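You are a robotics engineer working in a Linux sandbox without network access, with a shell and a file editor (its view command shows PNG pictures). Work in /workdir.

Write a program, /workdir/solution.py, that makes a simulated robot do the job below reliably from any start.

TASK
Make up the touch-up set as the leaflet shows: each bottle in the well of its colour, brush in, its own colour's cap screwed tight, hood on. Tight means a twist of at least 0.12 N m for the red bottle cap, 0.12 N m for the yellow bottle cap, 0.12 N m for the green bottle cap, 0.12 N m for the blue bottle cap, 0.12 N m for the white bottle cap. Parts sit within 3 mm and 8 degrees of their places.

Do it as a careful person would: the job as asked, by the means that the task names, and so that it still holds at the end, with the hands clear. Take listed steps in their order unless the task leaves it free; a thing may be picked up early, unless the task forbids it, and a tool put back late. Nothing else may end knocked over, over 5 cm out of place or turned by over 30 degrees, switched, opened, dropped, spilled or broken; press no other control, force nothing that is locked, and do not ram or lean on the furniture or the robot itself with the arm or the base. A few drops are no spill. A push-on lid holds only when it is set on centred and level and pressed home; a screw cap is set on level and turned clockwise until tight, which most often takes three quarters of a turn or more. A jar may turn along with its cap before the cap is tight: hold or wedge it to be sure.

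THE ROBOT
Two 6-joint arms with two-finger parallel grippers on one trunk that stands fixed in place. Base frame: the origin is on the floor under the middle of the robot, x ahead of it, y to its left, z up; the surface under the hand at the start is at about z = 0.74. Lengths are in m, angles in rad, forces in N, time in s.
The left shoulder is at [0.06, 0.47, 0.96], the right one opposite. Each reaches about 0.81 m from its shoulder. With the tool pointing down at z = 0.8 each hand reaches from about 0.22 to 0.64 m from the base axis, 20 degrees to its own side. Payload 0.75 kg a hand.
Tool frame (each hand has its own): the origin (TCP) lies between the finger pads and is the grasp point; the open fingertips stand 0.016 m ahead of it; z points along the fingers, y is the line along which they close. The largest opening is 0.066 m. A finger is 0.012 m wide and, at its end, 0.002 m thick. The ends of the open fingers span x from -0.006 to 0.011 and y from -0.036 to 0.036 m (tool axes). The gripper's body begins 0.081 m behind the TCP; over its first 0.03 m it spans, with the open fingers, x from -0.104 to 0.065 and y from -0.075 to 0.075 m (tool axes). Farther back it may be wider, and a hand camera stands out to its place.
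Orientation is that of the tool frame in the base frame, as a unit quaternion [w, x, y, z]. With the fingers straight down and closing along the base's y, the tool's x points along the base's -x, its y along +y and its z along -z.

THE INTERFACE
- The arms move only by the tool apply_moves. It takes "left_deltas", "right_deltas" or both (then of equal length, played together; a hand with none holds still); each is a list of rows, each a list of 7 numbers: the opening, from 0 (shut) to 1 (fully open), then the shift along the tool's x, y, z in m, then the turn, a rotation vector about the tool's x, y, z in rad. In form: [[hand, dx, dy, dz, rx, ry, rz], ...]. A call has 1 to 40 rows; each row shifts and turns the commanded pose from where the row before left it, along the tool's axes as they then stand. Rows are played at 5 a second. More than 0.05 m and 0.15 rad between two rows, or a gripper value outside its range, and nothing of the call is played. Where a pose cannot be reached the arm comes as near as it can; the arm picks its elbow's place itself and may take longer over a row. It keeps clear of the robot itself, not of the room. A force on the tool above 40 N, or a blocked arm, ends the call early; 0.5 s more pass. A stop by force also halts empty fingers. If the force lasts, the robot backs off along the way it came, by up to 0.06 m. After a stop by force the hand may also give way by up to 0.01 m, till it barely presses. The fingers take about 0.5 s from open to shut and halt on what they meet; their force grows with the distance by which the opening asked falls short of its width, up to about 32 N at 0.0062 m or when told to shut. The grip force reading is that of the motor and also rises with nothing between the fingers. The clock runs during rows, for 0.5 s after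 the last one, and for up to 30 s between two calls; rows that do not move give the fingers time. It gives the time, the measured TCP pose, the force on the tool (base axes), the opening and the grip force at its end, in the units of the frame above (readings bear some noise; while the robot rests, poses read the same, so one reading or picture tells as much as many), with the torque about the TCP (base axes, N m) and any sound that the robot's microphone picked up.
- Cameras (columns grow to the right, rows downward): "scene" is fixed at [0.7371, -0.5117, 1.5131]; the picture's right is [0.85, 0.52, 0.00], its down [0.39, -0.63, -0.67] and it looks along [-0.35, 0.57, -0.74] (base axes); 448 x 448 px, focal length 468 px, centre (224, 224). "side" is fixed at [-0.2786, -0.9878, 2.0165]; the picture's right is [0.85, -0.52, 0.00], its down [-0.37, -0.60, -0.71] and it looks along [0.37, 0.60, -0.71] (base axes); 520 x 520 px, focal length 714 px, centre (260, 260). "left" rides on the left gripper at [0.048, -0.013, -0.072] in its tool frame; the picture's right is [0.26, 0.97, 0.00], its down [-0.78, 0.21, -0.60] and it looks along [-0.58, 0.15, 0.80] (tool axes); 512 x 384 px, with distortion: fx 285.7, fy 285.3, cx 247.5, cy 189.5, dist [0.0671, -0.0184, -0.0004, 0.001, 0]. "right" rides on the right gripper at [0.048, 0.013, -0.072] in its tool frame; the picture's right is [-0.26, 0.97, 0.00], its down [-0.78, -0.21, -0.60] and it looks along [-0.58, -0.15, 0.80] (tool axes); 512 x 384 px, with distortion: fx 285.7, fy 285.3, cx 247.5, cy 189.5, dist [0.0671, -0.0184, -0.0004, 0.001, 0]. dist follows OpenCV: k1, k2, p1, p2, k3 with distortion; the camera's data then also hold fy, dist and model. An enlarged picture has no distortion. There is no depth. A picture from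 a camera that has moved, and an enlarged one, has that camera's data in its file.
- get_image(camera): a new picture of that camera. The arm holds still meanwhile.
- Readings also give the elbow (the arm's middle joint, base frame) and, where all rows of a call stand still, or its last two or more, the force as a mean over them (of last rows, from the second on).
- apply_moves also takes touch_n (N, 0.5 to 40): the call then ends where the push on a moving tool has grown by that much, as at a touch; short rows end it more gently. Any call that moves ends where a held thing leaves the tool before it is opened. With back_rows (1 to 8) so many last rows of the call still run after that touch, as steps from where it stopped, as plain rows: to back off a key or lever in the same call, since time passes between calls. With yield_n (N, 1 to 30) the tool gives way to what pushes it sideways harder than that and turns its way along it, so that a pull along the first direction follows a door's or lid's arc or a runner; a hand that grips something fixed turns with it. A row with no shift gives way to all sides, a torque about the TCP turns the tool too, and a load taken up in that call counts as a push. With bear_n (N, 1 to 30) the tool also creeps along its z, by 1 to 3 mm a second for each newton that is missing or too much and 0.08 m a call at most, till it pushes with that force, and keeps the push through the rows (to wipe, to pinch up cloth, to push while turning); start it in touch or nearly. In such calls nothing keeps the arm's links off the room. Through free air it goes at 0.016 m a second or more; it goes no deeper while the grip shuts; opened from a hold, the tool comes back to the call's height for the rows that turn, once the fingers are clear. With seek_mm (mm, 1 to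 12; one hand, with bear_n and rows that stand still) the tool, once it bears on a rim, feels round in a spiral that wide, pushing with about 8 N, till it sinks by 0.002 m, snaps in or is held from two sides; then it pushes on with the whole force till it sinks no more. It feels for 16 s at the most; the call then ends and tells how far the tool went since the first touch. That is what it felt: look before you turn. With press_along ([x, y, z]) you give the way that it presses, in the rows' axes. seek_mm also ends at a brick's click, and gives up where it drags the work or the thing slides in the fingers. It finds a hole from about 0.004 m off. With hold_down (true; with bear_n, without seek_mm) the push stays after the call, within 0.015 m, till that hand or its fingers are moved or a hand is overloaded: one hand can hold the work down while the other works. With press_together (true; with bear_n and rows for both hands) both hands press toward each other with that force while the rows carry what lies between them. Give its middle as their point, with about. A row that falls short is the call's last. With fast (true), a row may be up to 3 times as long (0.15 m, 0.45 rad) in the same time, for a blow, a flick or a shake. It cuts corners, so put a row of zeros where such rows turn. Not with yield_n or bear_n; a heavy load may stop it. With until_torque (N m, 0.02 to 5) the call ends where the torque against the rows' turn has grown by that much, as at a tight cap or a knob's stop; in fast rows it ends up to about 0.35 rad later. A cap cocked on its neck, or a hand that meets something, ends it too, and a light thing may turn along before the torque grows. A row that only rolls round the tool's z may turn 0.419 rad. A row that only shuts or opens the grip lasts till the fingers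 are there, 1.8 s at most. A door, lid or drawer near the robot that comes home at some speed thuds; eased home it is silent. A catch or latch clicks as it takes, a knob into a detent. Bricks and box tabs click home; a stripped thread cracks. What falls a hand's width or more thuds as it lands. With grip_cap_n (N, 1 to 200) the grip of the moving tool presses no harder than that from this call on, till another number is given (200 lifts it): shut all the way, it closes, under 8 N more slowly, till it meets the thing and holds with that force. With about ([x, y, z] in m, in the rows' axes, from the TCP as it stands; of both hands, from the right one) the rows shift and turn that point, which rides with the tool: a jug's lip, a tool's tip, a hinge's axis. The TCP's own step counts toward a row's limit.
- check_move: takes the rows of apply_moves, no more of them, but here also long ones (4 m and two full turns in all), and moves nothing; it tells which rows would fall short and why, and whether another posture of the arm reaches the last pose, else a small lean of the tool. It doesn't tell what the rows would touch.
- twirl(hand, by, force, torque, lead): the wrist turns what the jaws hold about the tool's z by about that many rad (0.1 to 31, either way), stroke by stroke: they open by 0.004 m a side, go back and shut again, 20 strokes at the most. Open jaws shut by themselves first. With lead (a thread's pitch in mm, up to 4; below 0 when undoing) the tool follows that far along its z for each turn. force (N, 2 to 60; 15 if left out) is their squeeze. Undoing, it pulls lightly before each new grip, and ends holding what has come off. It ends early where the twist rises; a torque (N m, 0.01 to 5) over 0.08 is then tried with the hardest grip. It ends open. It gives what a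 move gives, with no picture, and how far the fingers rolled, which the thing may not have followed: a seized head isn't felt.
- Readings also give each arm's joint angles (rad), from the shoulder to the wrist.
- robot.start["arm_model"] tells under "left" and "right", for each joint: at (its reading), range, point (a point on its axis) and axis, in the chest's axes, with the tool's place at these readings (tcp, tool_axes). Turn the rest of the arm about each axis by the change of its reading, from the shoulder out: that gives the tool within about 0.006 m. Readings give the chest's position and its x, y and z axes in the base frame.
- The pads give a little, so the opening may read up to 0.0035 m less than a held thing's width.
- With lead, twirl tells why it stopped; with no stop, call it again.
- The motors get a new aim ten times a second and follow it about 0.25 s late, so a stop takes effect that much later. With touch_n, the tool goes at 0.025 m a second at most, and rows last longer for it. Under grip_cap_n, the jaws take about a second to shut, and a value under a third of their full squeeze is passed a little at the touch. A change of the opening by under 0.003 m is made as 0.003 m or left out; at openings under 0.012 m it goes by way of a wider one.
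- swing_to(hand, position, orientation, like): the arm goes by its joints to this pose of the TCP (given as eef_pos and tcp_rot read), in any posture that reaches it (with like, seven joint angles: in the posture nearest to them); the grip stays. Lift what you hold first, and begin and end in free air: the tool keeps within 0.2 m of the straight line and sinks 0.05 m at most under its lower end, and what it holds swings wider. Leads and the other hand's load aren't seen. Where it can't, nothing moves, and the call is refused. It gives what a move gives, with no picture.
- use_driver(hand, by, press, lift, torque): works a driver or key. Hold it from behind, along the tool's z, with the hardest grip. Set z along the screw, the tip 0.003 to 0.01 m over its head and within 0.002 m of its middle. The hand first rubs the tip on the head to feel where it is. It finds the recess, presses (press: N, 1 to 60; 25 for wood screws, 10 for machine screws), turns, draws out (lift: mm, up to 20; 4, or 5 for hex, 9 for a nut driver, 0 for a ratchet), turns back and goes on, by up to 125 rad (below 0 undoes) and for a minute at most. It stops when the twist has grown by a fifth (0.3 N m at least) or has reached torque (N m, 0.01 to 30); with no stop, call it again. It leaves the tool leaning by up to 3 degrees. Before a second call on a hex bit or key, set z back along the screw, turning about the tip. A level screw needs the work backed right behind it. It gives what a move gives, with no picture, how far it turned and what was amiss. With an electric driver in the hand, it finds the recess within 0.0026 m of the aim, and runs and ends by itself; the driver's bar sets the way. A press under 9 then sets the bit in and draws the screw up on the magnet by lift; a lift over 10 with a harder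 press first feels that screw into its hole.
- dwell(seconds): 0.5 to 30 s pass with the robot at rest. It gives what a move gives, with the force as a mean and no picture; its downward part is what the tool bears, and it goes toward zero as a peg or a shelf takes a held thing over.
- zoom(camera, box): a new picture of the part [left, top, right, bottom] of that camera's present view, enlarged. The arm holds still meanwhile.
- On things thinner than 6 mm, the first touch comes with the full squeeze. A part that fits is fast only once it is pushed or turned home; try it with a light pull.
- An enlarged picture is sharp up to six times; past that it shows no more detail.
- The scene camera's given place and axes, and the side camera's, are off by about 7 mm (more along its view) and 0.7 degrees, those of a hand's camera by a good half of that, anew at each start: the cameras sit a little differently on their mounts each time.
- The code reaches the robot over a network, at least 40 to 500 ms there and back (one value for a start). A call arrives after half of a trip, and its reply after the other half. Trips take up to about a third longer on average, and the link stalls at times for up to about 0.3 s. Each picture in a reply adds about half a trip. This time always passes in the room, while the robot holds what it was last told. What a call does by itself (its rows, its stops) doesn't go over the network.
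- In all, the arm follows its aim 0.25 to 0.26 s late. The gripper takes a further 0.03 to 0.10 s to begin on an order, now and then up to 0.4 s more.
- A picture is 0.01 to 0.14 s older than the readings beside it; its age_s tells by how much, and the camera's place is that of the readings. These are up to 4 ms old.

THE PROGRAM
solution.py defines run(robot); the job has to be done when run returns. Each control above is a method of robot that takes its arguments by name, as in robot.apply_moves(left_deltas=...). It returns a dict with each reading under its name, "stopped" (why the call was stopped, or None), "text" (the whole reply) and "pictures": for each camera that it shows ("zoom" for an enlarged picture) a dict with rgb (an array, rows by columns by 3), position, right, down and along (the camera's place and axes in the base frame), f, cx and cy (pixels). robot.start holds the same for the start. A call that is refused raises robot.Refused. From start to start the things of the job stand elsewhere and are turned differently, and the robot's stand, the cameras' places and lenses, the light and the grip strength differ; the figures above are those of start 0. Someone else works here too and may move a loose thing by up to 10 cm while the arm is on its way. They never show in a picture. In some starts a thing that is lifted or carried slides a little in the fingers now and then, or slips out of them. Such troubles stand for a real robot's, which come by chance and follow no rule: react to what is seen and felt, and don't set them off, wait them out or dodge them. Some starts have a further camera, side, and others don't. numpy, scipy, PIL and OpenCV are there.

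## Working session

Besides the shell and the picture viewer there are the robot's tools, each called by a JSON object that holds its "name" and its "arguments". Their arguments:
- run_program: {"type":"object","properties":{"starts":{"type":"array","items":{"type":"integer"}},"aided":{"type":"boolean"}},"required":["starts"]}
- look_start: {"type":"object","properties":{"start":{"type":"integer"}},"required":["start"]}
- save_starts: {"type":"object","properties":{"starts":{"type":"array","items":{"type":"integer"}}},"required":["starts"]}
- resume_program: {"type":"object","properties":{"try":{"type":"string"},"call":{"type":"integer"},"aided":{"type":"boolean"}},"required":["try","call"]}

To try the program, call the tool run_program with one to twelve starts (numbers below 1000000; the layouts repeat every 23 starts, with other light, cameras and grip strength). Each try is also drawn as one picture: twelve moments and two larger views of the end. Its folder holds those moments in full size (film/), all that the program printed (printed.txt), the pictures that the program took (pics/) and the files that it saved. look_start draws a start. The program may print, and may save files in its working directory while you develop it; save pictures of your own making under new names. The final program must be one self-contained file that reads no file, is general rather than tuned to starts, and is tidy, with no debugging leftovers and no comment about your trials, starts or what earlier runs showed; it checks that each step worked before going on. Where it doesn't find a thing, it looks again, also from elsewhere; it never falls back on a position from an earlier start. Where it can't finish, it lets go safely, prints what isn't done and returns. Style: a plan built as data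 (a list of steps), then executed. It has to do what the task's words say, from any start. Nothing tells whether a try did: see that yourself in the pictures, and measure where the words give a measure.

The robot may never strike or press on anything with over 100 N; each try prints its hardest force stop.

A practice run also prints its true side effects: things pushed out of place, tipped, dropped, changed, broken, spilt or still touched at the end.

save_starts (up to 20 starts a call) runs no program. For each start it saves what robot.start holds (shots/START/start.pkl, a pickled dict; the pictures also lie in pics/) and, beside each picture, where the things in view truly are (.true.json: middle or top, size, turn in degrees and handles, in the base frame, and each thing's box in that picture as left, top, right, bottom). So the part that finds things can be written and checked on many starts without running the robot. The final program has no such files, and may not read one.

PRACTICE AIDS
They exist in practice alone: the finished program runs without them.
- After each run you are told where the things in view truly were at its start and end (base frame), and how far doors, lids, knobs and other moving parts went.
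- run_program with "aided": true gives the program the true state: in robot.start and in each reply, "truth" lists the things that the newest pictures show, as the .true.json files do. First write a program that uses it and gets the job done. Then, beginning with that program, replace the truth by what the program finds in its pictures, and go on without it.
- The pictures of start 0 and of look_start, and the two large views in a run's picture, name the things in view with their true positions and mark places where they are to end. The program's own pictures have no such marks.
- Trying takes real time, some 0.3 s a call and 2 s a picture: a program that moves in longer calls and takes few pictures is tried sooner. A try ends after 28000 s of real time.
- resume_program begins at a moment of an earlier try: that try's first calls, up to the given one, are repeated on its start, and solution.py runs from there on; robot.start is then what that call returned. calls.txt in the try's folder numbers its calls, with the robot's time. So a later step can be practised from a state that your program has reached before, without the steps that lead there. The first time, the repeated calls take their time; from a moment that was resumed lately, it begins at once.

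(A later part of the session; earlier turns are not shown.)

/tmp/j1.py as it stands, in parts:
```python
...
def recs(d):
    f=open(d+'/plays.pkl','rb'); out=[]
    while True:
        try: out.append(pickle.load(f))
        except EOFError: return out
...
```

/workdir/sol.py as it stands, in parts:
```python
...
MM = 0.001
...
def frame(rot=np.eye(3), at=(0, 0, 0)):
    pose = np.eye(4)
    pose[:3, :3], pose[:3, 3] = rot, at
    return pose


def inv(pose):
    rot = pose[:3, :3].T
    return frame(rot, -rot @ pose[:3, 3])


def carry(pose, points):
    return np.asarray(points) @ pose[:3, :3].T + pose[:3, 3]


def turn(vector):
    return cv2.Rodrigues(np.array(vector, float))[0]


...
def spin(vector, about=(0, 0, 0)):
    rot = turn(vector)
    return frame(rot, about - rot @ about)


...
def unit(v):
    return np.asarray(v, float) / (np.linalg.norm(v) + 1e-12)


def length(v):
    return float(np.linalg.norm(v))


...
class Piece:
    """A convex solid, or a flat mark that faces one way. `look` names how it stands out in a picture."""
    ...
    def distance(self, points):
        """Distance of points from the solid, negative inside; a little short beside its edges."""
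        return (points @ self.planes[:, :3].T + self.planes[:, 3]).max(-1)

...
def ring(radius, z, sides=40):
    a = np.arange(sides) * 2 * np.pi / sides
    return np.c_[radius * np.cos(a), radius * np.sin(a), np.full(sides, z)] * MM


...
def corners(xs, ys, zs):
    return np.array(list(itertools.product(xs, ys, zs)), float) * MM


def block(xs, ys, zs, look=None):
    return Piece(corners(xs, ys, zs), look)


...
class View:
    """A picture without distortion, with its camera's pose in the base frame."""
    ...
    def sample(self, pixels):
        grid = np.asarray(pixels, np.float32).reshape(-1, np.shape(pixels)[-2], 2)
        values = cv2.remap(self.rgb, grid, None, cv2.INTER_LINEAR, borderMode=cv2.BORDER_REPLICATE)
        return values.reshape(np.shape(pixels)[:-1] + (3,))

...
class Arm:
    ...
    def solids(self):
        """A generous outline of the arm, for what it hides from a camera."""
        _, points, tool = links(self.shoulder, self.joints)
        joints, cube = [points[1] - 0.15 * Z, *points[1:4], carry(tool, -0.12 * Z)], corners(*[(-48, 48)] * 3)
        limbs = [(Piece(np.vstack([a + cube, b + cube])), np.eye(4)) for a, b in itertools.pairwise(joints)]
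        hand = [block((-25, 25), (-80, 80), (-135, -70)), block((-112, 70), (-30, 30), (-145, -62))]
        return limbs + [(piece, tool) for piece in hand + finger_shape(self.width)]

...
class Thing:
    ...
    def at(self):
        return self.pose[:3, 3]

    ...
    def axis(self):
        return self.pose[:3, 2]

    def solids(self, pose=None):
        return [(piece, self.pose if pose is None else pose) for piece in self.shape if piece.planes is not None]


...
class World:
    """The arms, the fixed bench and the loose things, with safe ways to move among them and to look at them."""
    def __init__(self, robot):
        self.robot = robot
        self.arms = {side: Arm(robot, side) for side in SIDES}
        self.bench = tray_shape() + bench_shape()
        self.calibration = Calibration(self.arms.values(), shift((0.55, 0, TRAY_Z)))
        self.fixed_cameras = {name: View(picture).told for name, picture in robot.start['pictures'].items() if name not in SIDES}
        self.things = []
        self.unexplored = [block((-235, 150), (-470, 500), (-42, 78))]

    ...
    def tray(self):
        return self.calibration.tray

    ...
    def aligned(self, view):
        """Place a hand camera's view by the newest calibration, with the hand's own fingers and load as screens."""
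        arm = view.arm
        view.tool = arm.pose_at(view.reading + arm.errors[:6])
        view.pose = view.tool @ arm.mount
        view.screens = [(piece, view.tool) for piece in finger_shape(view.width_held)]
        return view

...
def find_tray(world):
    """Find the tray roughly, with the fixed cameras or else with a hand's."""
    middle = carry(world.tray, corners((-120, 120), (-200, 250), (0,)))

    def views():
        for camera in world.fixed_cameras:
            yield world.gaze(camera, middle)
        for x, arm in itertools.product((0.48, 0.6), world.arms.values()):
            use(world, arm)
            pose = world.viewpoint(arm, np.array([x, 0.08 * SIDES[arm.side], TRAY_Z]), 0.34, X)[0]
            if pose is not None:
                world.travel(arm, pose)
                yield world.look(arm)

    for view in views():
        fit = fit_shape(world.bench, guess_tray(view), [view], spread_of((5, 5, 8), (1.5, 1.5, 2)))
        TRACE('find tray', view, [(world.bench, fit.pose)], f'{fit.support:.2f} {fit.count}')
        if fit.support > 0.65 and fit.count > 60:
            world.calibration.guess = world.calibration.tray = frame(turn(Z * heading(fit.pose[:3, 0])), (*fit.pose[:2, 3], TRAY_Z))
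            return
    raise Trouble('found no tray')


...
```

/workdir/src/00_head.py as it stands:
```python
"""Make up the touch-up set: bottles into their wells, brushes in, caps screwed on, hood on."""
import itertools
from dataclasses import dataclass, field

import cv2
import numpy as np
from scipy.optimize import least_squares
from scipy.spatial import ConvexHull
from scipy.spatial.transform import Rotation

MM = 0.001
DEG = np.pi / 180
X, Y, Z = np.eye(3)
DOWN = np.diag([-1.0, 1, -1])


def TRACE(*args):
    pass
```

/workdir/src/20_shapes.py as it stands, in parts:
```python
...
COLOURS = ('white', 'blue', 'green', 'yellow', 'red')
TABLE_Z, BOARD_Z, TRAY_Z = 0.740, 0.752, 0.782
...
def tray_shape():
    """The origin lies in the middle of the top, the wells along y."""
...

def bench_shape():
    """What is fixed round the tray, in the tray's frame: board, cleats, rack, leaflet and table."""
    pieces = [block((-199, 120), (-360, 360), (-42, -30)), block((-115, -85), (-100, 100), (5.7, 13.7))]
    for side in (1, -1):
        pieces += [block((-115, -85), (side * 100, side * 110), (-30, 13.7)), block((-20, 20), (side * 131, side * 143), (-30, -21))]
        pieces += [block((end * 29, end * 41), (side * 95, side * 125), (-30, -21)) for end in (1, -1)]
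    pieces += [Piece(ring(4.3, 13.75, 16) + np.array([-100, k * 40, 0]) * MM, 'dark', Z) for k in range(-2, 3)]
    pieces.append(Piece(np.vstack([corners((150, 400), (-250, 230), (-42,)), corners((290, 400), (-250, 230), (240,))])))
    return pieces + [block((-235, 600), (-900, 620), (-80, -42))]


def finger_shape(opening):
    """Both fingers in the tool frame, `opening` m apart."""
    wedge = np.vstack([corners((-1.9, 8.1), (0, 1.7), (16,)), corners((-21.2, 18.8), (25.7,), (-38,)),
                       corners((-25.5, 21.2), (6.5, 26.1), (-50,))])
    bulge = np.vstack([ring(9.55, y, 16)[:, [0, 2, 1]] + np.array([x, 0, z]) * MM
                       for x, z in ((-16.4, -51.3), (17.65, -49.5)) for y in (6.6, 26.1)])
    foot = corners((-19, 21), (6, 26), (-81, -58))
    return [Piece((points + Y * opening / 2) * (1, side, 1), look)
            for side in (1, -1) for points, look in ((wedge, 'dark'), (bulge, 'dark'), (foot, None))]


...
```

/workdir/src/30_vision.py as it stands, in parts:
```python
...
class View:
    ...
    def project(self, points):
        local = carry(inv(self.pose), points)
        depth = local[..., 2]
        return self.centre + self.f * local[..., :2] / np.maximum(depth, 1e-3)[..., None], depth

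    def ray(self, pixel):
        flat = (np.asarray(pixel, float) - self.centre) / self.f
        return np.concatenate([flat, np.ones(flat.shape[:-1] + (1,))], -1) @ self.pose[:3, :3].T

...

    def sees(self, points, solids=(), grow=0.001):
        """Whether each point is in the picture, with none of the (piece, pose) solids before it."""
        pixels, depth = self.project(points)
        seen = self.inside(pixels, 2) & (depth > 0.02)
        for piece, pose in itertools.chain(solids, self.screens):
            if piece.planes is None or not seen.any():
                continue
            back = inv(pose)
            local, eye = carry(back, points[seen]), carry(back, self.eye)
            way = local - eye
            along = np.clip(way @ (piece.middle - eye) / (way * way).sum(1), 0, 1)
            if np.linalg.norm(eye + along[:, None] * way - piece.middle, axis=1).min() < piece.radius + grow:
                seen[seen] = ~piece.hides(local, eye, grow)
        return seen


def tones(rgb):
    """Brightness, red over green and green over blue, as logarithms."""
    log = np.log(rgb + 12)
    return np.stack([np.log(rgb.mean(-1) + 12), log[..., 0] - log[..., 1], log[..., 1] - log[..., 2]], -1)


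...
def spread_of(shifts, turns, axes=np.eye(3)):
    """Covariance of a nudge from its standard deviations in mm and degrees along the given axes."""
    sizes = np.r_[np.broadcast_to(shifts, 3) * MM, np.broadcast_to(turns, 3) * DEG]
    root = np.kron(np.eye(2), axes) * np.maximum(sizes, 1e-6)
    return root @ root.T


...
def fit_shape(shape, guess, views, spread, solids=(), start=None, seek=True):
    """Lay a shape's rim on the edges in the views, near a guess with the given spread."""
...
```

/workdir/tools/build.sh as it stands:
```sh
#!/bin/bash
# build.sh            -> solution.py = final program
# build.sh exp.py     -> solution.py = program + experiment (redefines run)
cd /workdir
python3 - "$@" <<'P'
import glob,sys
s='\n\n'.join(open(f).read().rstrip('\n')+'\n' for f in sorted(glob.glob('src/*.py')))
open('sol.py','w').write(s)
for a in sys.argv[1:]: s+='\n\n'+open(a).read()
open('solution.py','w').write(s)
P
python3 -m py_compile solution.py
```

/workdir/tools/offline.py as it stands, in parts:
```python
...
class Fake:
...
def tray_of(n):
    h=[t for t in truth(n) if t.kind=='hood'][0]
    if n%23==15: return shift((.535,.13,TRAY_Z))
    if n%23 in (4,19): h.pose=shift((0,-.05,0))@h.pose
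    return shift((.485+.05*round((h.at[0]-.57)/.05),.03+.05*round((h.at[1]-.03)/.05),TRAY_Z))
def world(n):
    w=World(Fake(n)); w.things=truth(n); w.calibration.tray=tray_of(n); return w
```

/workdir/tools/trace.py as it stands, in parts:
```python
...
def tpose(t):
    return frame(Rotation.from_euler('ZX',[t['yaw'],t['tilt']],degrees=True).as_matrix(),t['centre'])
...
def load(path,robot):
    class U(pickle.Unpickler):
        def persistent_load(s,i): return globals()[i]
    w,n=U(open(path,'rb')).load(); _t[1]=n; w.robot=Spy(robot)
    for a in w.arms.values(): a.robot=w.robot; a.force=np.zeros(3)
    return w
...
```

View /tmp/m.png

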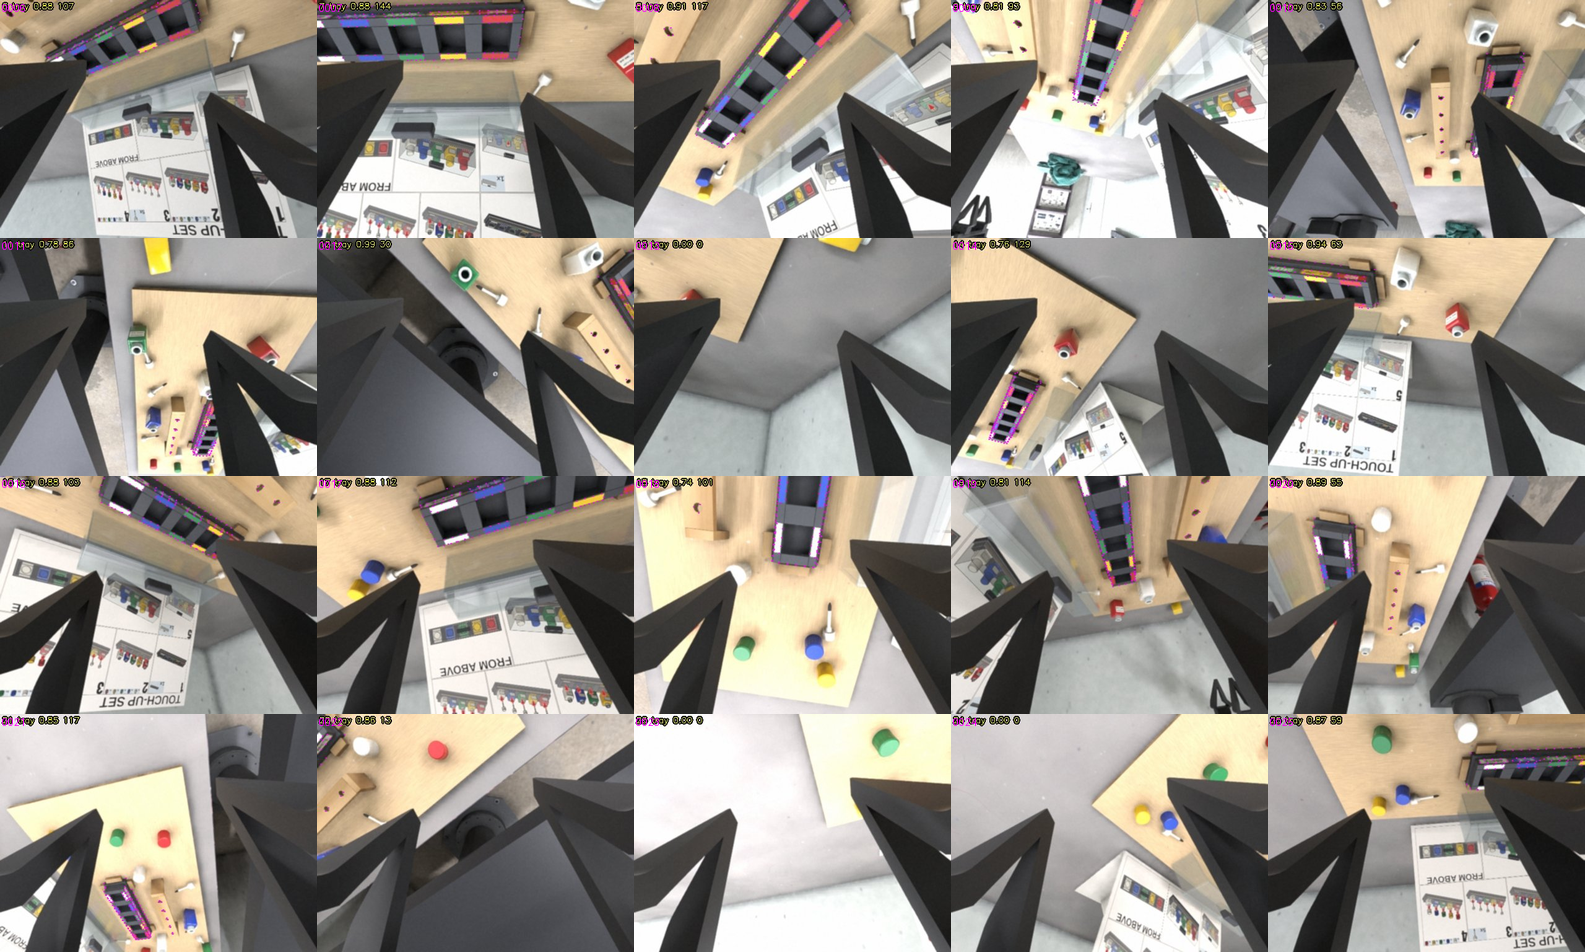

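```bash
cd /workdir; cat > tools/recs.py <<'P'
# load survey records offline
import sys; sys.path.insert(0,'/workdir/tools')
from offline import *
import sol
def rec_of(s): return pickle.load(open(sorted(glob.glob(f'/workdir/runs/*_start{s}/rec.pkl'))[-1],'rb'))
def unpack(d,w=None):
    v=View.__new__(View); v.__dict__.update(d); v.rgb=d['rgb'].astype(np.float32); v.screens=[]
    if 'arm' in d and w: v.arm=w.arms[d['arm']]; w.aligned(v)
    return v
def sheet(ims,cols,out='/tmp/m.png',scale=1):
    ims=[cv2.resize(np.clip(i,0,255).astype(np.uint8),None,fx=scale,fy=scale,interpolation=cv2.INTER_AREA) for i in ims]
    h=max(i.shape[0] for i in ims); wd=max(i.shape[1] for i in ims); W=np.zeros((h*-(-len(ims)//cols),wd*cols,3),np.uint8)
    for k,i in enumerate(ims): W[k//cols*h:k//cols*h+i.shape[0],k%cols*wd:k%cols*wd+i.shape[1]]=i if i.ndim==3 else i[...,None]
    cv2.imwrite(out,W[:,:,::-1])
P
python3 - <<'P'
import sys; sys.path.insert(0,'/workdir/tools')
from recs import *
ims=[]
for s in (101,102):
    r=rec_of(s); print([(c,v['rgb'].shape,round(v['f'])) for c,v in r['fixed']]); ims+=[v['rgb'] for c,v in r['fixed']]
print(r['hand'][0]['rgb'].shape,r['hand'][0]['f'])
sheet(ims,4,scale=.7)
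P
```

```text
[('scene', (448, 448, 3), 1277), ('scene', (448, 448, 3), 771), ('scene', (448, 448, 3), 872), ('scene', (448, 448, 3), 968), ('side', (520, 520, 3), 2444), ('side', (520, 520, 3), 1622), ('side', (520, 520, 3), 1704), ('side', (520, 520, 3), 1777)]
[('scene', (448, 448, 3), 1070), ('scene', (448, 448, 3), 818), ('scene', (448, 448, 3), 811), ('scene', (448, 448, 3), 969), ('side', (520, 520, 3), 1893), ('side', (520, 520, 3), 1321), ('side', (520, 520, 3), 1359), ('side', (520, 520, 3), 1369)]
(384, 512, 3) 292.6
```

View /tmp/m.png

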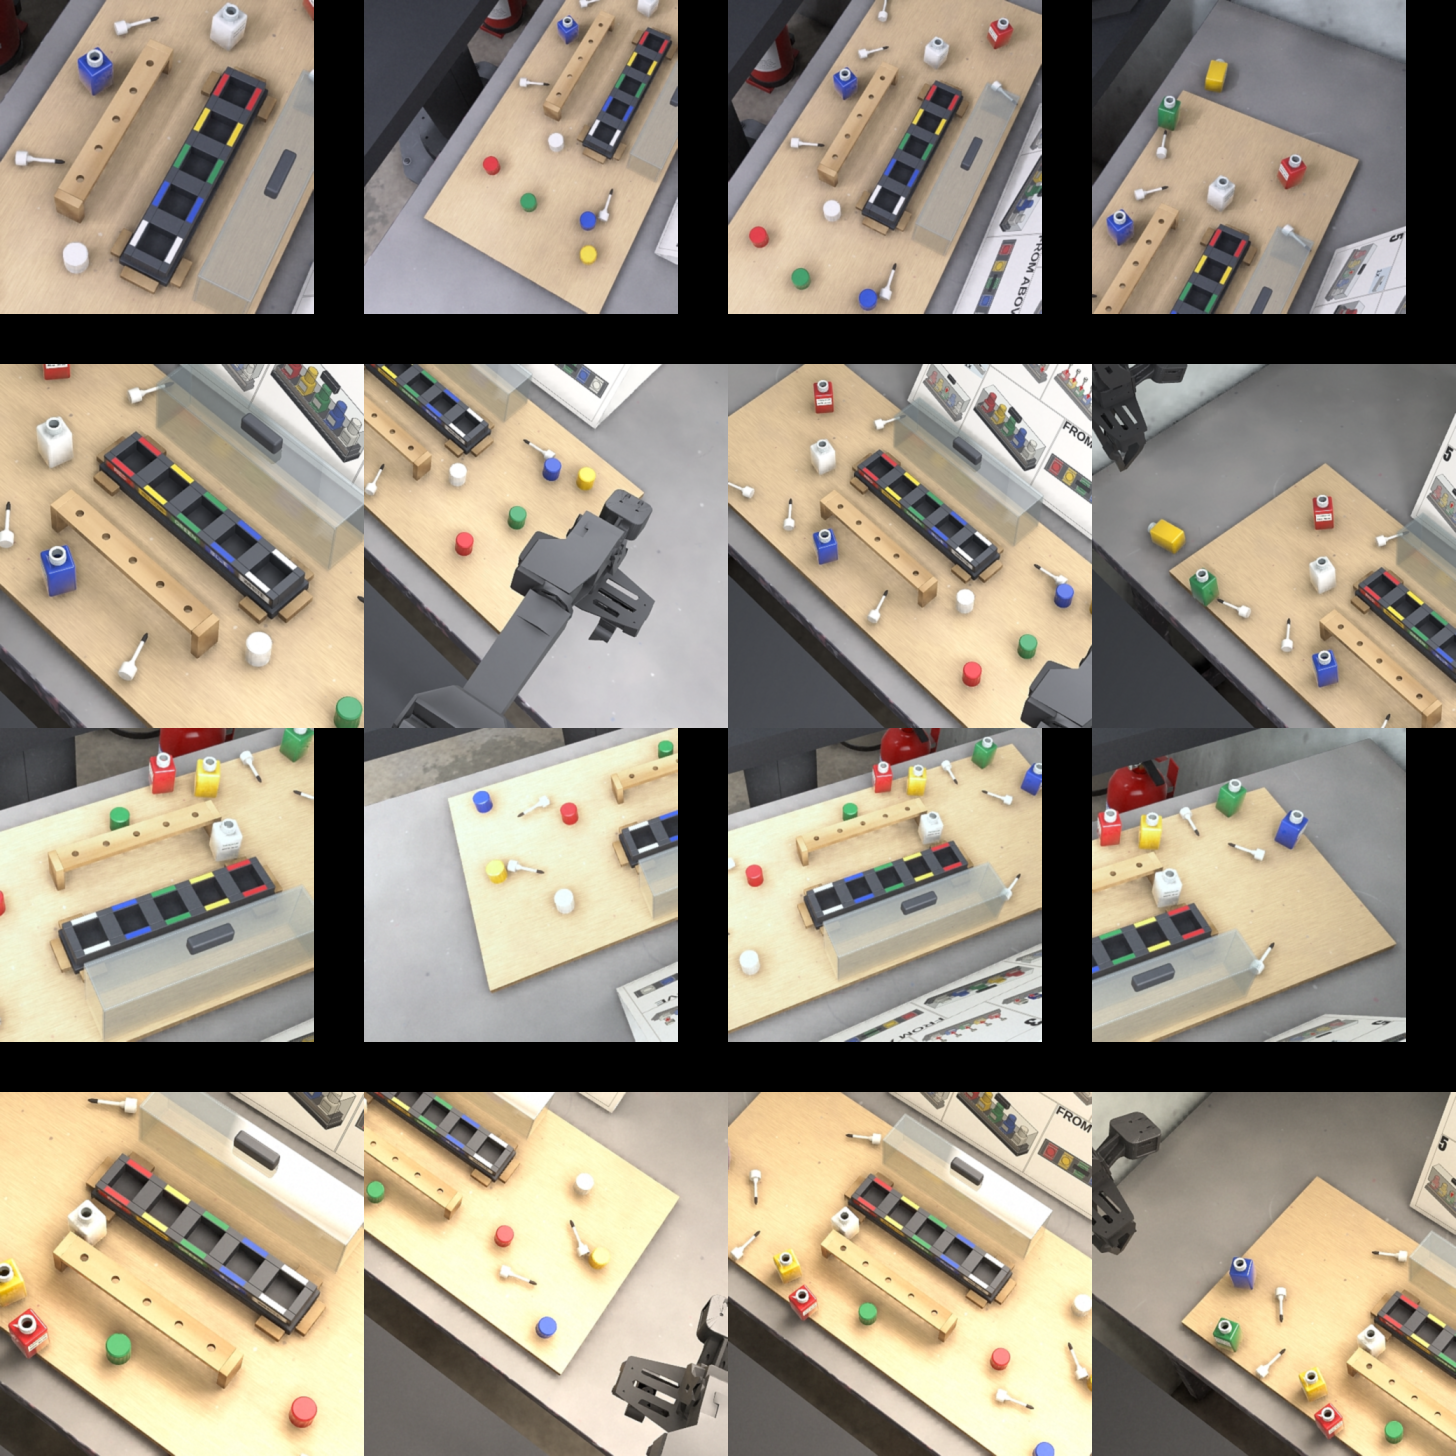

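```bash
cd /workdir; python3 - <<'P'
s=open('src/30_vision.py').read()
s=s.replace('''    def sees(self, points''','''    def cover(self, solids, grow=0):
        """The pixels on which the (piece, pose) solids lie, and `grow` more round them."""
        mask = np.zeros((self.height, self.width), np.uint8)
        for piece, pose in solids:
            local = carry(inv(self.pose) @ pose, piece.points) - 0.01 * Z
            front, back = local[local[:, 2] > 0][:, None], local[local[:, 2] <= 0]
            cuts = front + (back - front) * front[..., 2:] / (front - back)[..., 2:]
            local = np.vstack([front[:, 0], cuts.reshape(-1, 3)]) + 0.01 * Z
            if len(local):
                pixels = (self.centre + self.f * local[:, :2] / local[:, 2:]) * 4
                cv2.fillConvexPoly(mask, cv2.convexHull(pixels.round().astype(np.int32)), 1, shift=2)
        size = 2 * abs(grow) + 1
        return (cv2.dilate if grow > 0 else cv2.erode)(mask, np.ones((size, size), np.uint8)) > 0

    def sees(self, points''')
open('src/30_vision.py','w').write(s)
P
tools/build.sh
cat >> tools/recs.py <<'P'
def things_of(r):
    out=[]
    for t in r['truth'][::-1]:
        n_=t['name']; kind='bottle' if 'touch-up bottle' in n_ else 'cap' if 'bottle cap' in n_ else 'brush' if 'brush insert' in n_ else 'hood' if 'hood' in n_ else None
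        if kind is None: continue
        P=tpose(t)
        if kind=='hood': P=P@spin(Z*np.pi/2)
        col=n_.split()[0] if kind in('bottle','cap') else 'white'
        if not any(o.kind==kind and (length(o.at-P[:3,3])<.008 or kind!='brush' and o.colour==col) for o in out): out.append(Thing(kind,col,P))
    return out
def setup(s):
    r=rec_of(s); f=Fake.__new__(Fake); f.start=r['start']; w=World(f)
    for k,a in w.arms.items(): a.errors=r['errors'][k]; a.reading=r['park'][k]; a.width=.05
    w.calibration.tray=r['tray']; T=r['tray']@inv(tray_of(s))
    true=things_of(r)
    for t in true: t.pose=T@t.pose
    hand=[unpack(d,w) for d in r['hand']]; fixed=[]
    arms=[so for a in w.arms.values() for so in a.solids()]
    for k,(cam,d) in enumerate(r['fixed']):
        v=unpack(d); v.screens=arms; v.name=cam
        if k%4==0:
            fit=fit_shape(w.bench,w.tray,[v],spread_of(14,.8)); fit=fit_shape(w.bench,w.tray,[v],spread_of(14,.8),start=fit.pose,seek=False)
            w.fixed_cameras[cam]=w.tray@inv(fit.pose)@v.pose; ok=fit.support>.6 and fit.count>50
        v.pose=w.fixed_cameras[cam]
        if ok: fixed.append(v)
    zooms=[]
    for cam,col,d in r['zooms']:
        v=unpack(d,w); v.name=cam
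        if cam in w.fixed_cameras: v.pose=w.fixed_cameras[cam]; v.screens=arms
        zooms.append((col,v))
    return w,true,hand,fixed,zooms
P
cat > /tmp/s1.py <<'P'
import sys; sys.path.insert(0,'/workdir/tools')
from recs import *
import collections
S=collections.defaultdict(list); off=collections.defaultdict(list)
for s in range(100,112):
    w,true,hand,fixed,_=setup(s)
    for v in hand+fixed:
        T=tones(v.rgb); blocked=v.cover(v.screens,4)
        others=v.cover([(p,w.tray) for p in w.bench if p.planes is not None and p.box[-1,2]>-.029],3)
        cov={t:v.cover(t.solids(),3) for t in true}; anyt=np.any(list(cov.values()),0)
        board=v.cover([(w.bench[17],w.tray)],-4)&~others&~anyt&~blocked
        table=v.cover([(w.bench[-1],w.tray)],-12)&~v.cover([(w.bench[17],w.tray)],8)&~others&~anyt&~blocked
        if board.sum()>2000: S['wood'].append(np.r_[np.median(T[board],0),np.median(v.rgb[board],0)])
        if table.sum()>2000: S['table'].append(np.r_[np.median(T[table],0),np.median(v.rgb[table],0)])
        for t in true:
            if t.kind=='hood': m=v.cover(t.solids()[:1],-2)&~blocked; name='handle'
            else:
                m=v.cover(t.solids()[:1],-2)&~blocked&~others&~np.any([c for o,c in cov.items() if o is not t],0); name=t.kind+' '+t.colour
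            if m.sum()>40: S[name].append(np.r_[np.median(T[m],0),np.median(v.rgb[m],0)])
            if m.sum()>100 and t.kind=='cap' and t.colour!='white':
                f=fit_shape(t.shape,t.pose,[v],spread_of((4,4,.1),.1),w.solids(t)[:-1] if 0 else ())
                if f.support>.7: off[getattr(v,'name','hand')].append(length(v.project(f.pose[:3,3])[0]-v.project(t.at)[0])/v.f*length(v.eye-t.at)*1e3)
print([ (i,p.box[[0,-1]].round(3).tolist()) for i,p in enumerate(w.bench) if i in (17,)])
for k in sorted(S):
    A=np.array(S[k]); print(f'{k:14s} {len(A):4d}',*[np.percentile(A[:,i],[2,10,50,90,98]).round(2) for i in range(3)])
for k in off: print(k,np.percentile(off[k],[50,90,99]))
P
python3 /tmp/s1.py
```

```text
[(17, [[-0.199, -0.36, -0.042], [0.12, 0.36, -0.03]])]
bottle blue     137 [4.03 4.31 4.65 4.87 5.03] [-0.15 -0.12 -0.04  0.01  0.05] [-0.63 -0.59 -0.45 -0.22 -0.17]
bottle green    120 [4.09 4.24 4.5  4.79 4.89] [-0.51 -0.46 -0.28 -0.16 -0.1 ] [0.19 0.27 0.39 0.46 0.51]
bottle red      127 [4.31 4.41 4.67 4.94 4.99] [0.36 0.47 0.73 0.96 1.06] [-0.01  0.    0.05  0.15  0.23]
bottle white    137 [4.84 5.02 5.27 5.48 5.55] [-0.05 -0.02  0.02  0.07  0.12] [-0.02  0.    0.04  0.11  0.16]
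bottle yellow   115 [4.49 4.67 4.93 5.17 5.29] [0.06 0.13 0.2  0.25 0.27] [0.35 0.61 0.84 1.25 1.34]
brush white     468 [4.98 5.18 5.48 5.58 5.58] [-0.05 -0.02  0.01  0.05  0.08] [-0.02  0.    0.03  0.07  0.11]
cap blue        119 [4.1  4.28 4.72 5.15 5.27] [-0.32 -0.25 -0.13 -0.02  0.03] [-0.75 -0.68 -0.54 -0.44 -0.36]
cap green       122 [4.11 4.25 4.79 5.09 5.18] [-0.75 -0.66 -0.47 -0.35 -0.29] [0.28 0.3  0.43 0.48 0.52]
cap red         132 [4.16 4.36 4.74 5.08 5.25] [0.54 0.69 0.92 1.07 1.14] [-0.07 -0.04  0.04  0.17  0.21]
cap white       136 [4.78 4.96 5.5  5.58 5.58] [-0.04 -0.    0.02  0.09  0.12] [-0.03 -0.    0.04  0.14  0.18]
cap yellow      122 [4.53 4.62 5.07 5.38 5.49] [0.   0.03 0.19 0.29 0.3 ] [0.28 0.58 0.96 1.26 1.32]
handle          177 [3.97 4.1  4.36 4.74 4.96] [-0.04 -0.03  0.02  0.05  0.07] [-0.09 -0.06 -0.02  0.02  0.08]
table           276 [4.58 4.74 5.06 5.32 5.48] [-0.02 -0.01  0.04  0.06  0.08] [-0.03 -0.01  0.01  0.05  0.08]
wood            327 [4.97 5.05 5.24 5.43 5.53] [0.   0.09 0.14 0.17 0.19] [0.15 0.19 0.22 0.25 0.27]
hand [1.008 1.909 5.019]
scene [0.726 1.264 2.379]
side [0.486 0.86  1.314]
```

```bash
cd /workdir; cat > /tmp/s2.py <<'P'
import sys; sys.path.insert(0,'/workdir/tools')
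from recs import *
ims=[]
def face(v,pose,k,n=96):
    P=pose@spin(Z*k*np.pi/2)
    g=np.stack(np.meshgrid(np.linspace(-18,18,n*36//52),[-15.2],np.linspace(22,-30,n),indexing='xy'),-1)[0].transpose(1,0,2)*MM
    pts=carry(P,g); c=(-P[:3,1])@unit(v.eye-P[:3,3]); return v.sample(v.project(pts)[0]),c,v.f/length(v.eye-P[:3,3])/1000
for s in (100,101,102,104,105,106,108,110):
    w,true,hand,fixed,zooms=setup(s); row=[]
    b=[t for t in true if t.kind=='bottle' and t.colour=='white'][0]
    for v in [v for c,v in zooms if c=='white']+hand+fixed:
        if not v.sees(b.at[None],w.solids(b)[:-17]).all(): continue
        f=fit_shape(b.shape,b.pose,[v],spread_of((2,2,1),1))
        for k in range(4):
            im,c,res=face(v,f.pose,k)
            if c>.25 and res>.7:
                im=im.copy(); cv2.putText(im,f'{c:.1f} {res:.1f}',(0,8),0,.33,(255,0,0) if k==0 else (0,0,255),1); row.append((k>0,-res,im))
    row.sort(key=lambda r:r[:2]); lab=[r[2] for r in row if not r[0]][:10]; oth=[r[2] for r in row if r[0]]
    ims+=(lab+oth+[np.zeros((96,66,3))]*20)[:20]
sheet(ims,20,scale=1.15)
P
python3 /tmp/s2.py
```

```text
(no output)
```

View /tmp/m.png

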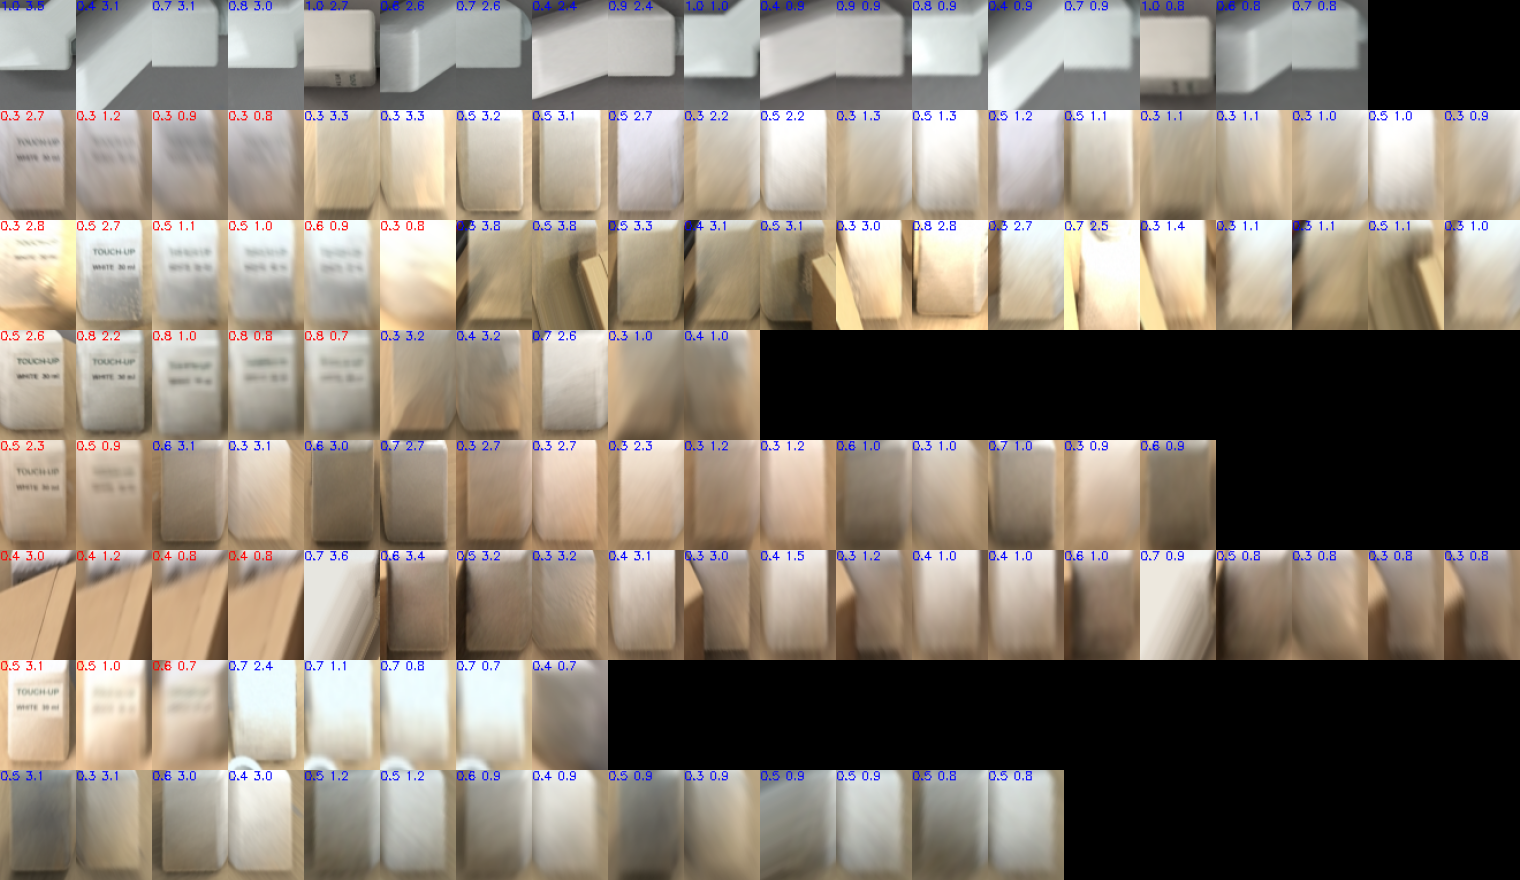

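```bash
cd /workdir; cat > /tmp/s3.py <<'P'
import sys; sys.path.insert(0,'/workdir/tools')
from recs import *
ims=[]
for s in (104,105,106,100,101,109,111,103):
    w,true,hand,fixed,zooms=setup(s); row=[]
    b=[t for t in true if t.kind in('bottle','cap') and abs(t.axis[2])<.5 or t.kind=='brush' and abs(t.axis[2])>.9][0]
    for v in hand+fixed:
        if v.sees(b.at[None]).all():
            p,d=v.project(b.at); r=.04*v.f/d
            if r<22: continue
            M=np.array([[r/60,0,p[0]-r],[0,r/60,p[1]-r]]); row.append(cv2.warpAffine(v.rgb,M,(120,120),flags=cv2.WARP_INVERSE_MAP|cv2.INTER_CUBIC))
    ims+=(row+[np.zeros((120,120,3))]*9)[:9]
sheet(ims,9)
P
python3 /tmp/s3.py
```

```text
(no output)
```

View /tmp/m.png

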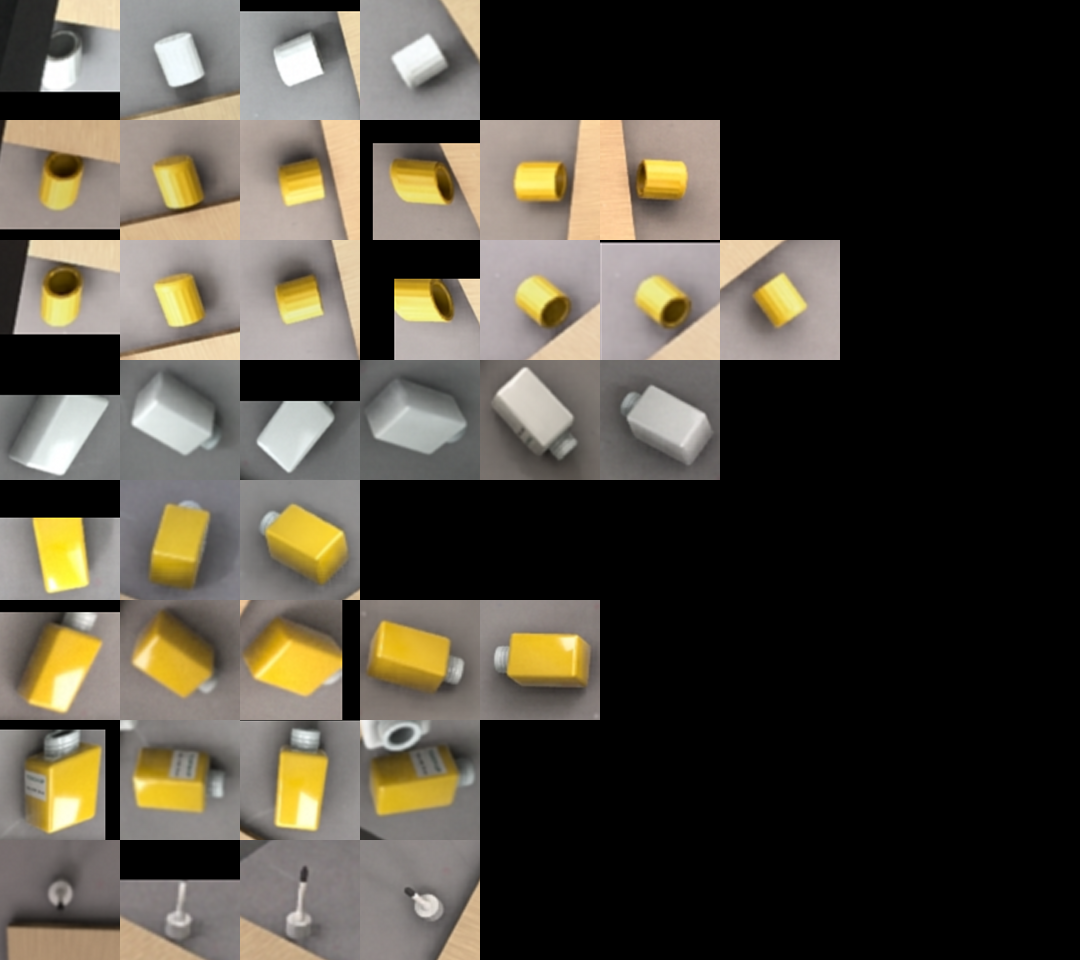

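```bash
cd /workdir; python3 - <<'P'
s=open('src/30_vision.py').read()
s=s.replace('''    def sees(self, points''','''    def depths(self, solids):
        """For each pixel, the depth at which it meets the first of the (piece, pose) solids."""
        depth = np.full((self.height, self.width), np.inf, np.float32)
        for piece, pose in solids:
            rows, columns = np.nonzero(self.cover([(piece, pose)]))
            heights = piece.planes[:, :3] @ carry(inv(pose), self.eye) + piece.planes[:, 3]
            slopes = self.ray(np.c_[columns, rows]) @ (pose[:3, :3] @ piece.planes[heights > 0, :3].T)
            meets = (heights[heights > 0] / np.maximum(-slopes, 1e-6)).max(1, initial=0)
            depth[rows, columns] = np.minimum(depth[rows, columns], meets)
        return depth

    def sees(self, points''')
open('src/30_vision.py','w').write(s)

s=open('src/20_shapes.py').read()
old=s[s.index("def bench_shape():"):s.index("def finger_shape")]
new='''def rack_shape():
    """The rack and the cleats, which are fixed to the board round the tray."""
    pieces = [block((-115, -85), (-100, 100), (5.7, 13.7))]
    for side in (1, -1):
        pieces += [block((-115, -85), (side * 100, side * 110), (-30, 13.7)), block((-20, 20), (side * 131, side * 143), (-30, -21))]
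        pieces += [block((end * 29, end * 41), (side * 95, side * 125), (-30, -21)) for end in (1, -1)]
    return pieces + [Piece(ring(4.3, 13.75, 16) + np.array([-100, k * 40, 0]) * MM, 'dark', Z) for k in range(-2, 3)]


# The bench, in the tray's frame.
TRAY = tray_shape()
BOARD = block((-199, 120), (-360, 360), (-42, -30))
TABLE = block((-235, 600), (-900, 620), (-80, -42))
LEAFLET = Piece(np.vstack([corners((150, 400), (-250, 230), (-42,)), corners((290, 400), (-250, 230), (240,))]))
BENCH = TRAY + rack_shape() + [BOARD, LEAFLET, TABLE]


'''
s=s.replace(old,new)
open('src/20_shapes.py','w').write(s)
import re,glob
for f in glob.glob('src/*.py')+['tools/recs.py']:
    s=open(f).read()
    s=s.replace("        self.bench = tray_shape() + bench_shape()\n","")
    s=s.replace("self.bench","BENCH").replace("world.bench","BENCH").replace("w.bench","BENCH")
    open(f,'w').write(s)
P
cat > src/62_finding.py <<'P'
# ---------------------------------------------------------------- finding things by their colours

LOOK_NAMES = COLOURS + ('dark',)
GRID = 5 * MM

# Points within each kind, and how a camera sees them: in the thing's own colour, white or dark.
PROBES = {'bottle': [(corners((-12, 0, 12), (-12, 0, 12), (-25, -12, 2, 15)), None), (ring(6, 24, 4), 'white')],
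          'cap': [(np.vstack([ring(10.5, z, 8) for z in (-11, 0, 11)]), None)],
          'brush': [(np.vstack([ring(5.5, z, 5) for z in (17, 25)]), 'white'), (corners((0,), (0,), np.arange(-13, 12, 4)), 'white'),
                    (corners((0,), (0,), np.arange(-24, -16, 1.3)), 'dark')],
          'hood': [(corners((-4.5, 4.5), (-22, -11, 0, 11, 22), (35, 46)), 'dark')]}
# The height of each kind's solid core on its axis, and the core's size (mm).
CORES = {'bottle': (-5, 20), 'cap': (0, 15), 'brush': (21, 10), 'hood': (40.5, 10)}
# The ways in which each kind rests on a level top: the lean of its axis (degrees), and the height of its middle (mm).
STANCES = {'bottle': ((0, 28.5), (90, 15)), 'cap': ((0, 13.5), (90, 13)), 'brush': ((90, 8), (180, 27)), 'hood': ((0, 49.5), (90, 28))}


def ramp(values, low, high):
    return np.clip((values - low) / (high - low), 0, 1)


def backdrop(tone, ground):
    """The tones of a ground round each pixel, leaving out what stands on it."""
    size = ground.shape[::-1]
    small, known = (cv2.resize(np.float32(image), (size[0] // 8, size[1] // 8), interpolation=cv2.INTER_AREA) for image in (tone, ground))
    known = known > 0.95
    if not known.any():
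        return np.full_like(tone, np.nan)
    mean = usual = np.median(small[known], 0)
    for _ in range(3):
        weight = np.float32(known / (1 + (((small - mean) / (0.3, 0.08, 0.08)) ** 2).sum(-1)) ** 2)[..., None]
        mean = (cv2.GaussianBlur(small * weight, (0, 0), 5) + 1e-4 * usual) / (cv2.GaussianBlur(weight, (0, 0), 5)[..., None] + 1e-4)
    return cv2.resize(mean, size)


def classify(view, tray):
    """How much each pixel has each of the looks (0 to 1); not a number where the bench itself might have that look."""
    tone = tones(view.rgb)
    light, redness, yellowness = np.moveaxis(tone, -1, 0)
    hidden, leaflet, case = view.cover(view.screens, 4), view.cover([(LEAFLET, tray)]), view.cover([(piece, tray) for piece in TRAY], 2)
    board, table, free = view.cover([(BOARD, tray)], -1), view.cover([(TABLE, tray)], -3), ~(hidden | leaflet | case)
    wood, grey = backdrop(tone, board & free), backdrop(tone, table & ~board & free)
    warmth = np.maximum(wood[..., 1] + wood[..., 2], 0.15)
    on_wood = ramp((redness + yellowness) / warmth, 0.8, 0.45) * ramp(light - wood[..., 0], -0.6, -0.35)
    on_grey = np.where(grey[..., 0] < 5.4, ramp(light - grey[..., 0], 0.03, 0.2), np.nan)
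    plain = ramp(np.hypot(redness, yellowness), 0.3, 0.2)
    looks = np.stack([plain * np.where(board, on_wood, np.where(table, on_grey, np.nan)),
                      ramp(yellowness, -0.15, -0.3), ramp(np.minimum(-redness, yellowness), 0.03, 0.18),
                      ramp(yellowness - 0.5 * redness, 0.3, 0.5), ramp(redness, 0.3, 0.5),
                      plain * ramp(light - np.where(table & ~board & free, grey[..., 0], wood[..., 0]), -0.2, -0.5)], -1)
    strips = view.cover([(piece, tray) for piece in TRAY if piece.facing is not None], 2)
    looks[hidden] = looks[leaflet | strips, :-1] = looks[case, -1] = np.nan
    return looks.astype(np.float16)


class Evidence:
    """What a set of views tells of the looks of points in space."""

    def __init__(self, world, views):
        self.views = views
        self.looks = [classify(view, world.tray) for view in views]
        self.depths = [view.depths([(piece, world.tray) for piece in BENCH if piece.planes is not None]) for view in views]

    def explain(self, thing):
        """Count the pixels on a thing that has been found for no other."""
        for view, looks in zip(self.views, self.looks):
            if thing.kind == 'hood':
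                looks[view.cover(thing.solids(), 2), LOOK_NAMES.index('white')] = np.nan
            looks[view.cover([solid for solid in thing.solids() if solid[0].look], 2)] = np.nan

    def __call__(self, points, look):
        """The share of the views in which each point has the look, less where few show it."""
        flat = np.float32(points).reshape(-1, 3)
        total, count = np.zeros(len(flat)), np.full(len(flat), 0.15)
        for view, looks, depths in zip(self.views, self.looks, self.depths):
            pixels, depth = view.project(flat)
            inside = np.flatnonzero(view.inside(pixels))
            columns, rows = (pixels[inside] + 0.5).astype(int).T
            values = looks[rows, columns, LOOK_NAMES.index(look)]
            sharp = np.minimum(view.f * MM / np.maximum(depth[inside], 0.02), 1) ** 2
            weight = sharp * (np.isfinite(values) & (depth[inside] < depths[rows, columns] + MM))
            total[inside] += weight * np.nan_to_num(values)
            count[inside] += weight
        return (total / count).reshape(np.shape(points)[:-1])

    def score(self, kind, colour, poses):
        """How well a thing of this kind and colour would match the views in each pose (0 to 1)."""
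        return np.concatenate([self(points @ poses[:, :3, :3].transpose(0, 2, 1) + poses[:, None, :3, 3], look or colour)
                               for points, look in PROBES[kind]], 1).mean(1)

    def peaks(self, tray, look, size):
        """The places at which a ball of this size has the look most fully, best first."""
        axes = np.meshgrid(np.arange(-0.235, 0.16, GRID), np.arange(-0.5, 0.53, GRID), np.arange(-0.039, 0.085, GRID), indexing='ij')
        points = carry(tray, np.stack(axes, -1))
        full = ndimage.gaussian_filter(self(points, look), size * MM / GRID / 3.5, mode='constant')
        tops = (full == ndimage.maximum_filter(full, 5)) & (full > 0.3)
        return points[tops][np.argsort(-full[tops])]


def rest_poses(tray, kind, core):
    """Poses in which a thing would rest on the board or the table with its core over this point."""
    poses = []
    for (lean, height), yaw in itertools.product(STANCES[kind], np.arange(24) * 15 * DEG):
        rot = turn(Z * yaw) @ turn(Y * lean * DEG)
        on_board = BOARD.distance(carry(inv(tray), core) * (1, 1, 0) + BOARD.middle * Z) < 0
        poses.append(frame(rot, (*(core - rot[:, 2] * CORES[kind][0] * MM)[:2], (BOARD_Z if on_board else TABLE_Z) + height * MM)))
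    return np.array(poses)


def climb(evidence, kind, colour, poses, freedom):
    """The best match near these poses, by ever narrower random nudges, and its score."""
    dice = np.random.default_rng(0)
    for size in (1, 0.7, 0.45, 0.3, 0.2):
        best = poses[np.argsort(-evidence.score(kind, colour, poses))[:8]]
        poses, deltas = np.repeat(best, 30, 0), dice.normal(size=(30 * len(best), 6)) * freedom * size * np.repeat((3 * MM, 14 * DEG), 3)
        deltas[::30] = 0
        core = poses[:, :3, 2] * CORES[kind][0] * MM
        poses[:, :3, :3] = Rotation.from_rotvec(deltas[:, 3:]).as_matrix() @ poses[:, :3, :3]
        poses[:, :3, 3] += deltas[:, :3] + core - poses[:, :3, 2] * CORES[kind][0] * MM
    scores = evidence.score(kind, colour, poses)
    return poses[scores.argmax()], scores.max()
P
sed -i 's/^from scipy.optimize import least_squares/from scipy import ndimage/' src/00_head.py; grep -n least_squares src/*; tools/build.sh
cat > /tmp/s4.py <<'P'
import sys; sys.path.insert(0,'/workdir/tools')
from recs import *
s=int(sys.argv[1]); w,true,hand,fixed,zooms=setup(s); views=hand+fixed
t=time.time(); E=Evidence(w,views); print(time.time()-t)
pal=np.array([(255,255,255),(0,0,255),(0,255,0),(255,255,0),(255,0,0),(0,160,160)],float); ims=[]
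for k in [int(a) for a in sys.argv[2:]]:
    L=E.looks[k].astype(np.float32); im=np.nan_to_num(L)@pal; im[np.isnan(L[...,0])]+=(50,0,50); ims+=[views[k].rgb,im]
sheet(ims,6,scale=.5)
for th in true:
    print(th.name,E.score(th.kind,th.colour,th.pose[None]).round(2),end='; ')
t=time.time(); P=E.peaks(w.tray,'white',10); print(len(P),time.time()-t)
P
python3 /tmp/s4.py 101 0 2 3 5 8 12 14 15 18 21 23 25
```

```text
2.0538299083709717
white cap [0.88]; blue cap [0.96]; green cap [0.96]; yellow cap [0.9]; red cap [0.97]; hood [0.8]; brush [0.91]; white bottle [0.89]; brush [0.86]; blue bottle [0.77]; brush [0.82]; green bottle [0.75]; brush [0.87]; yellow bottle [0.6]; brush [0.89]; red bottle [0.72]; 129 1.3731398582458496
```

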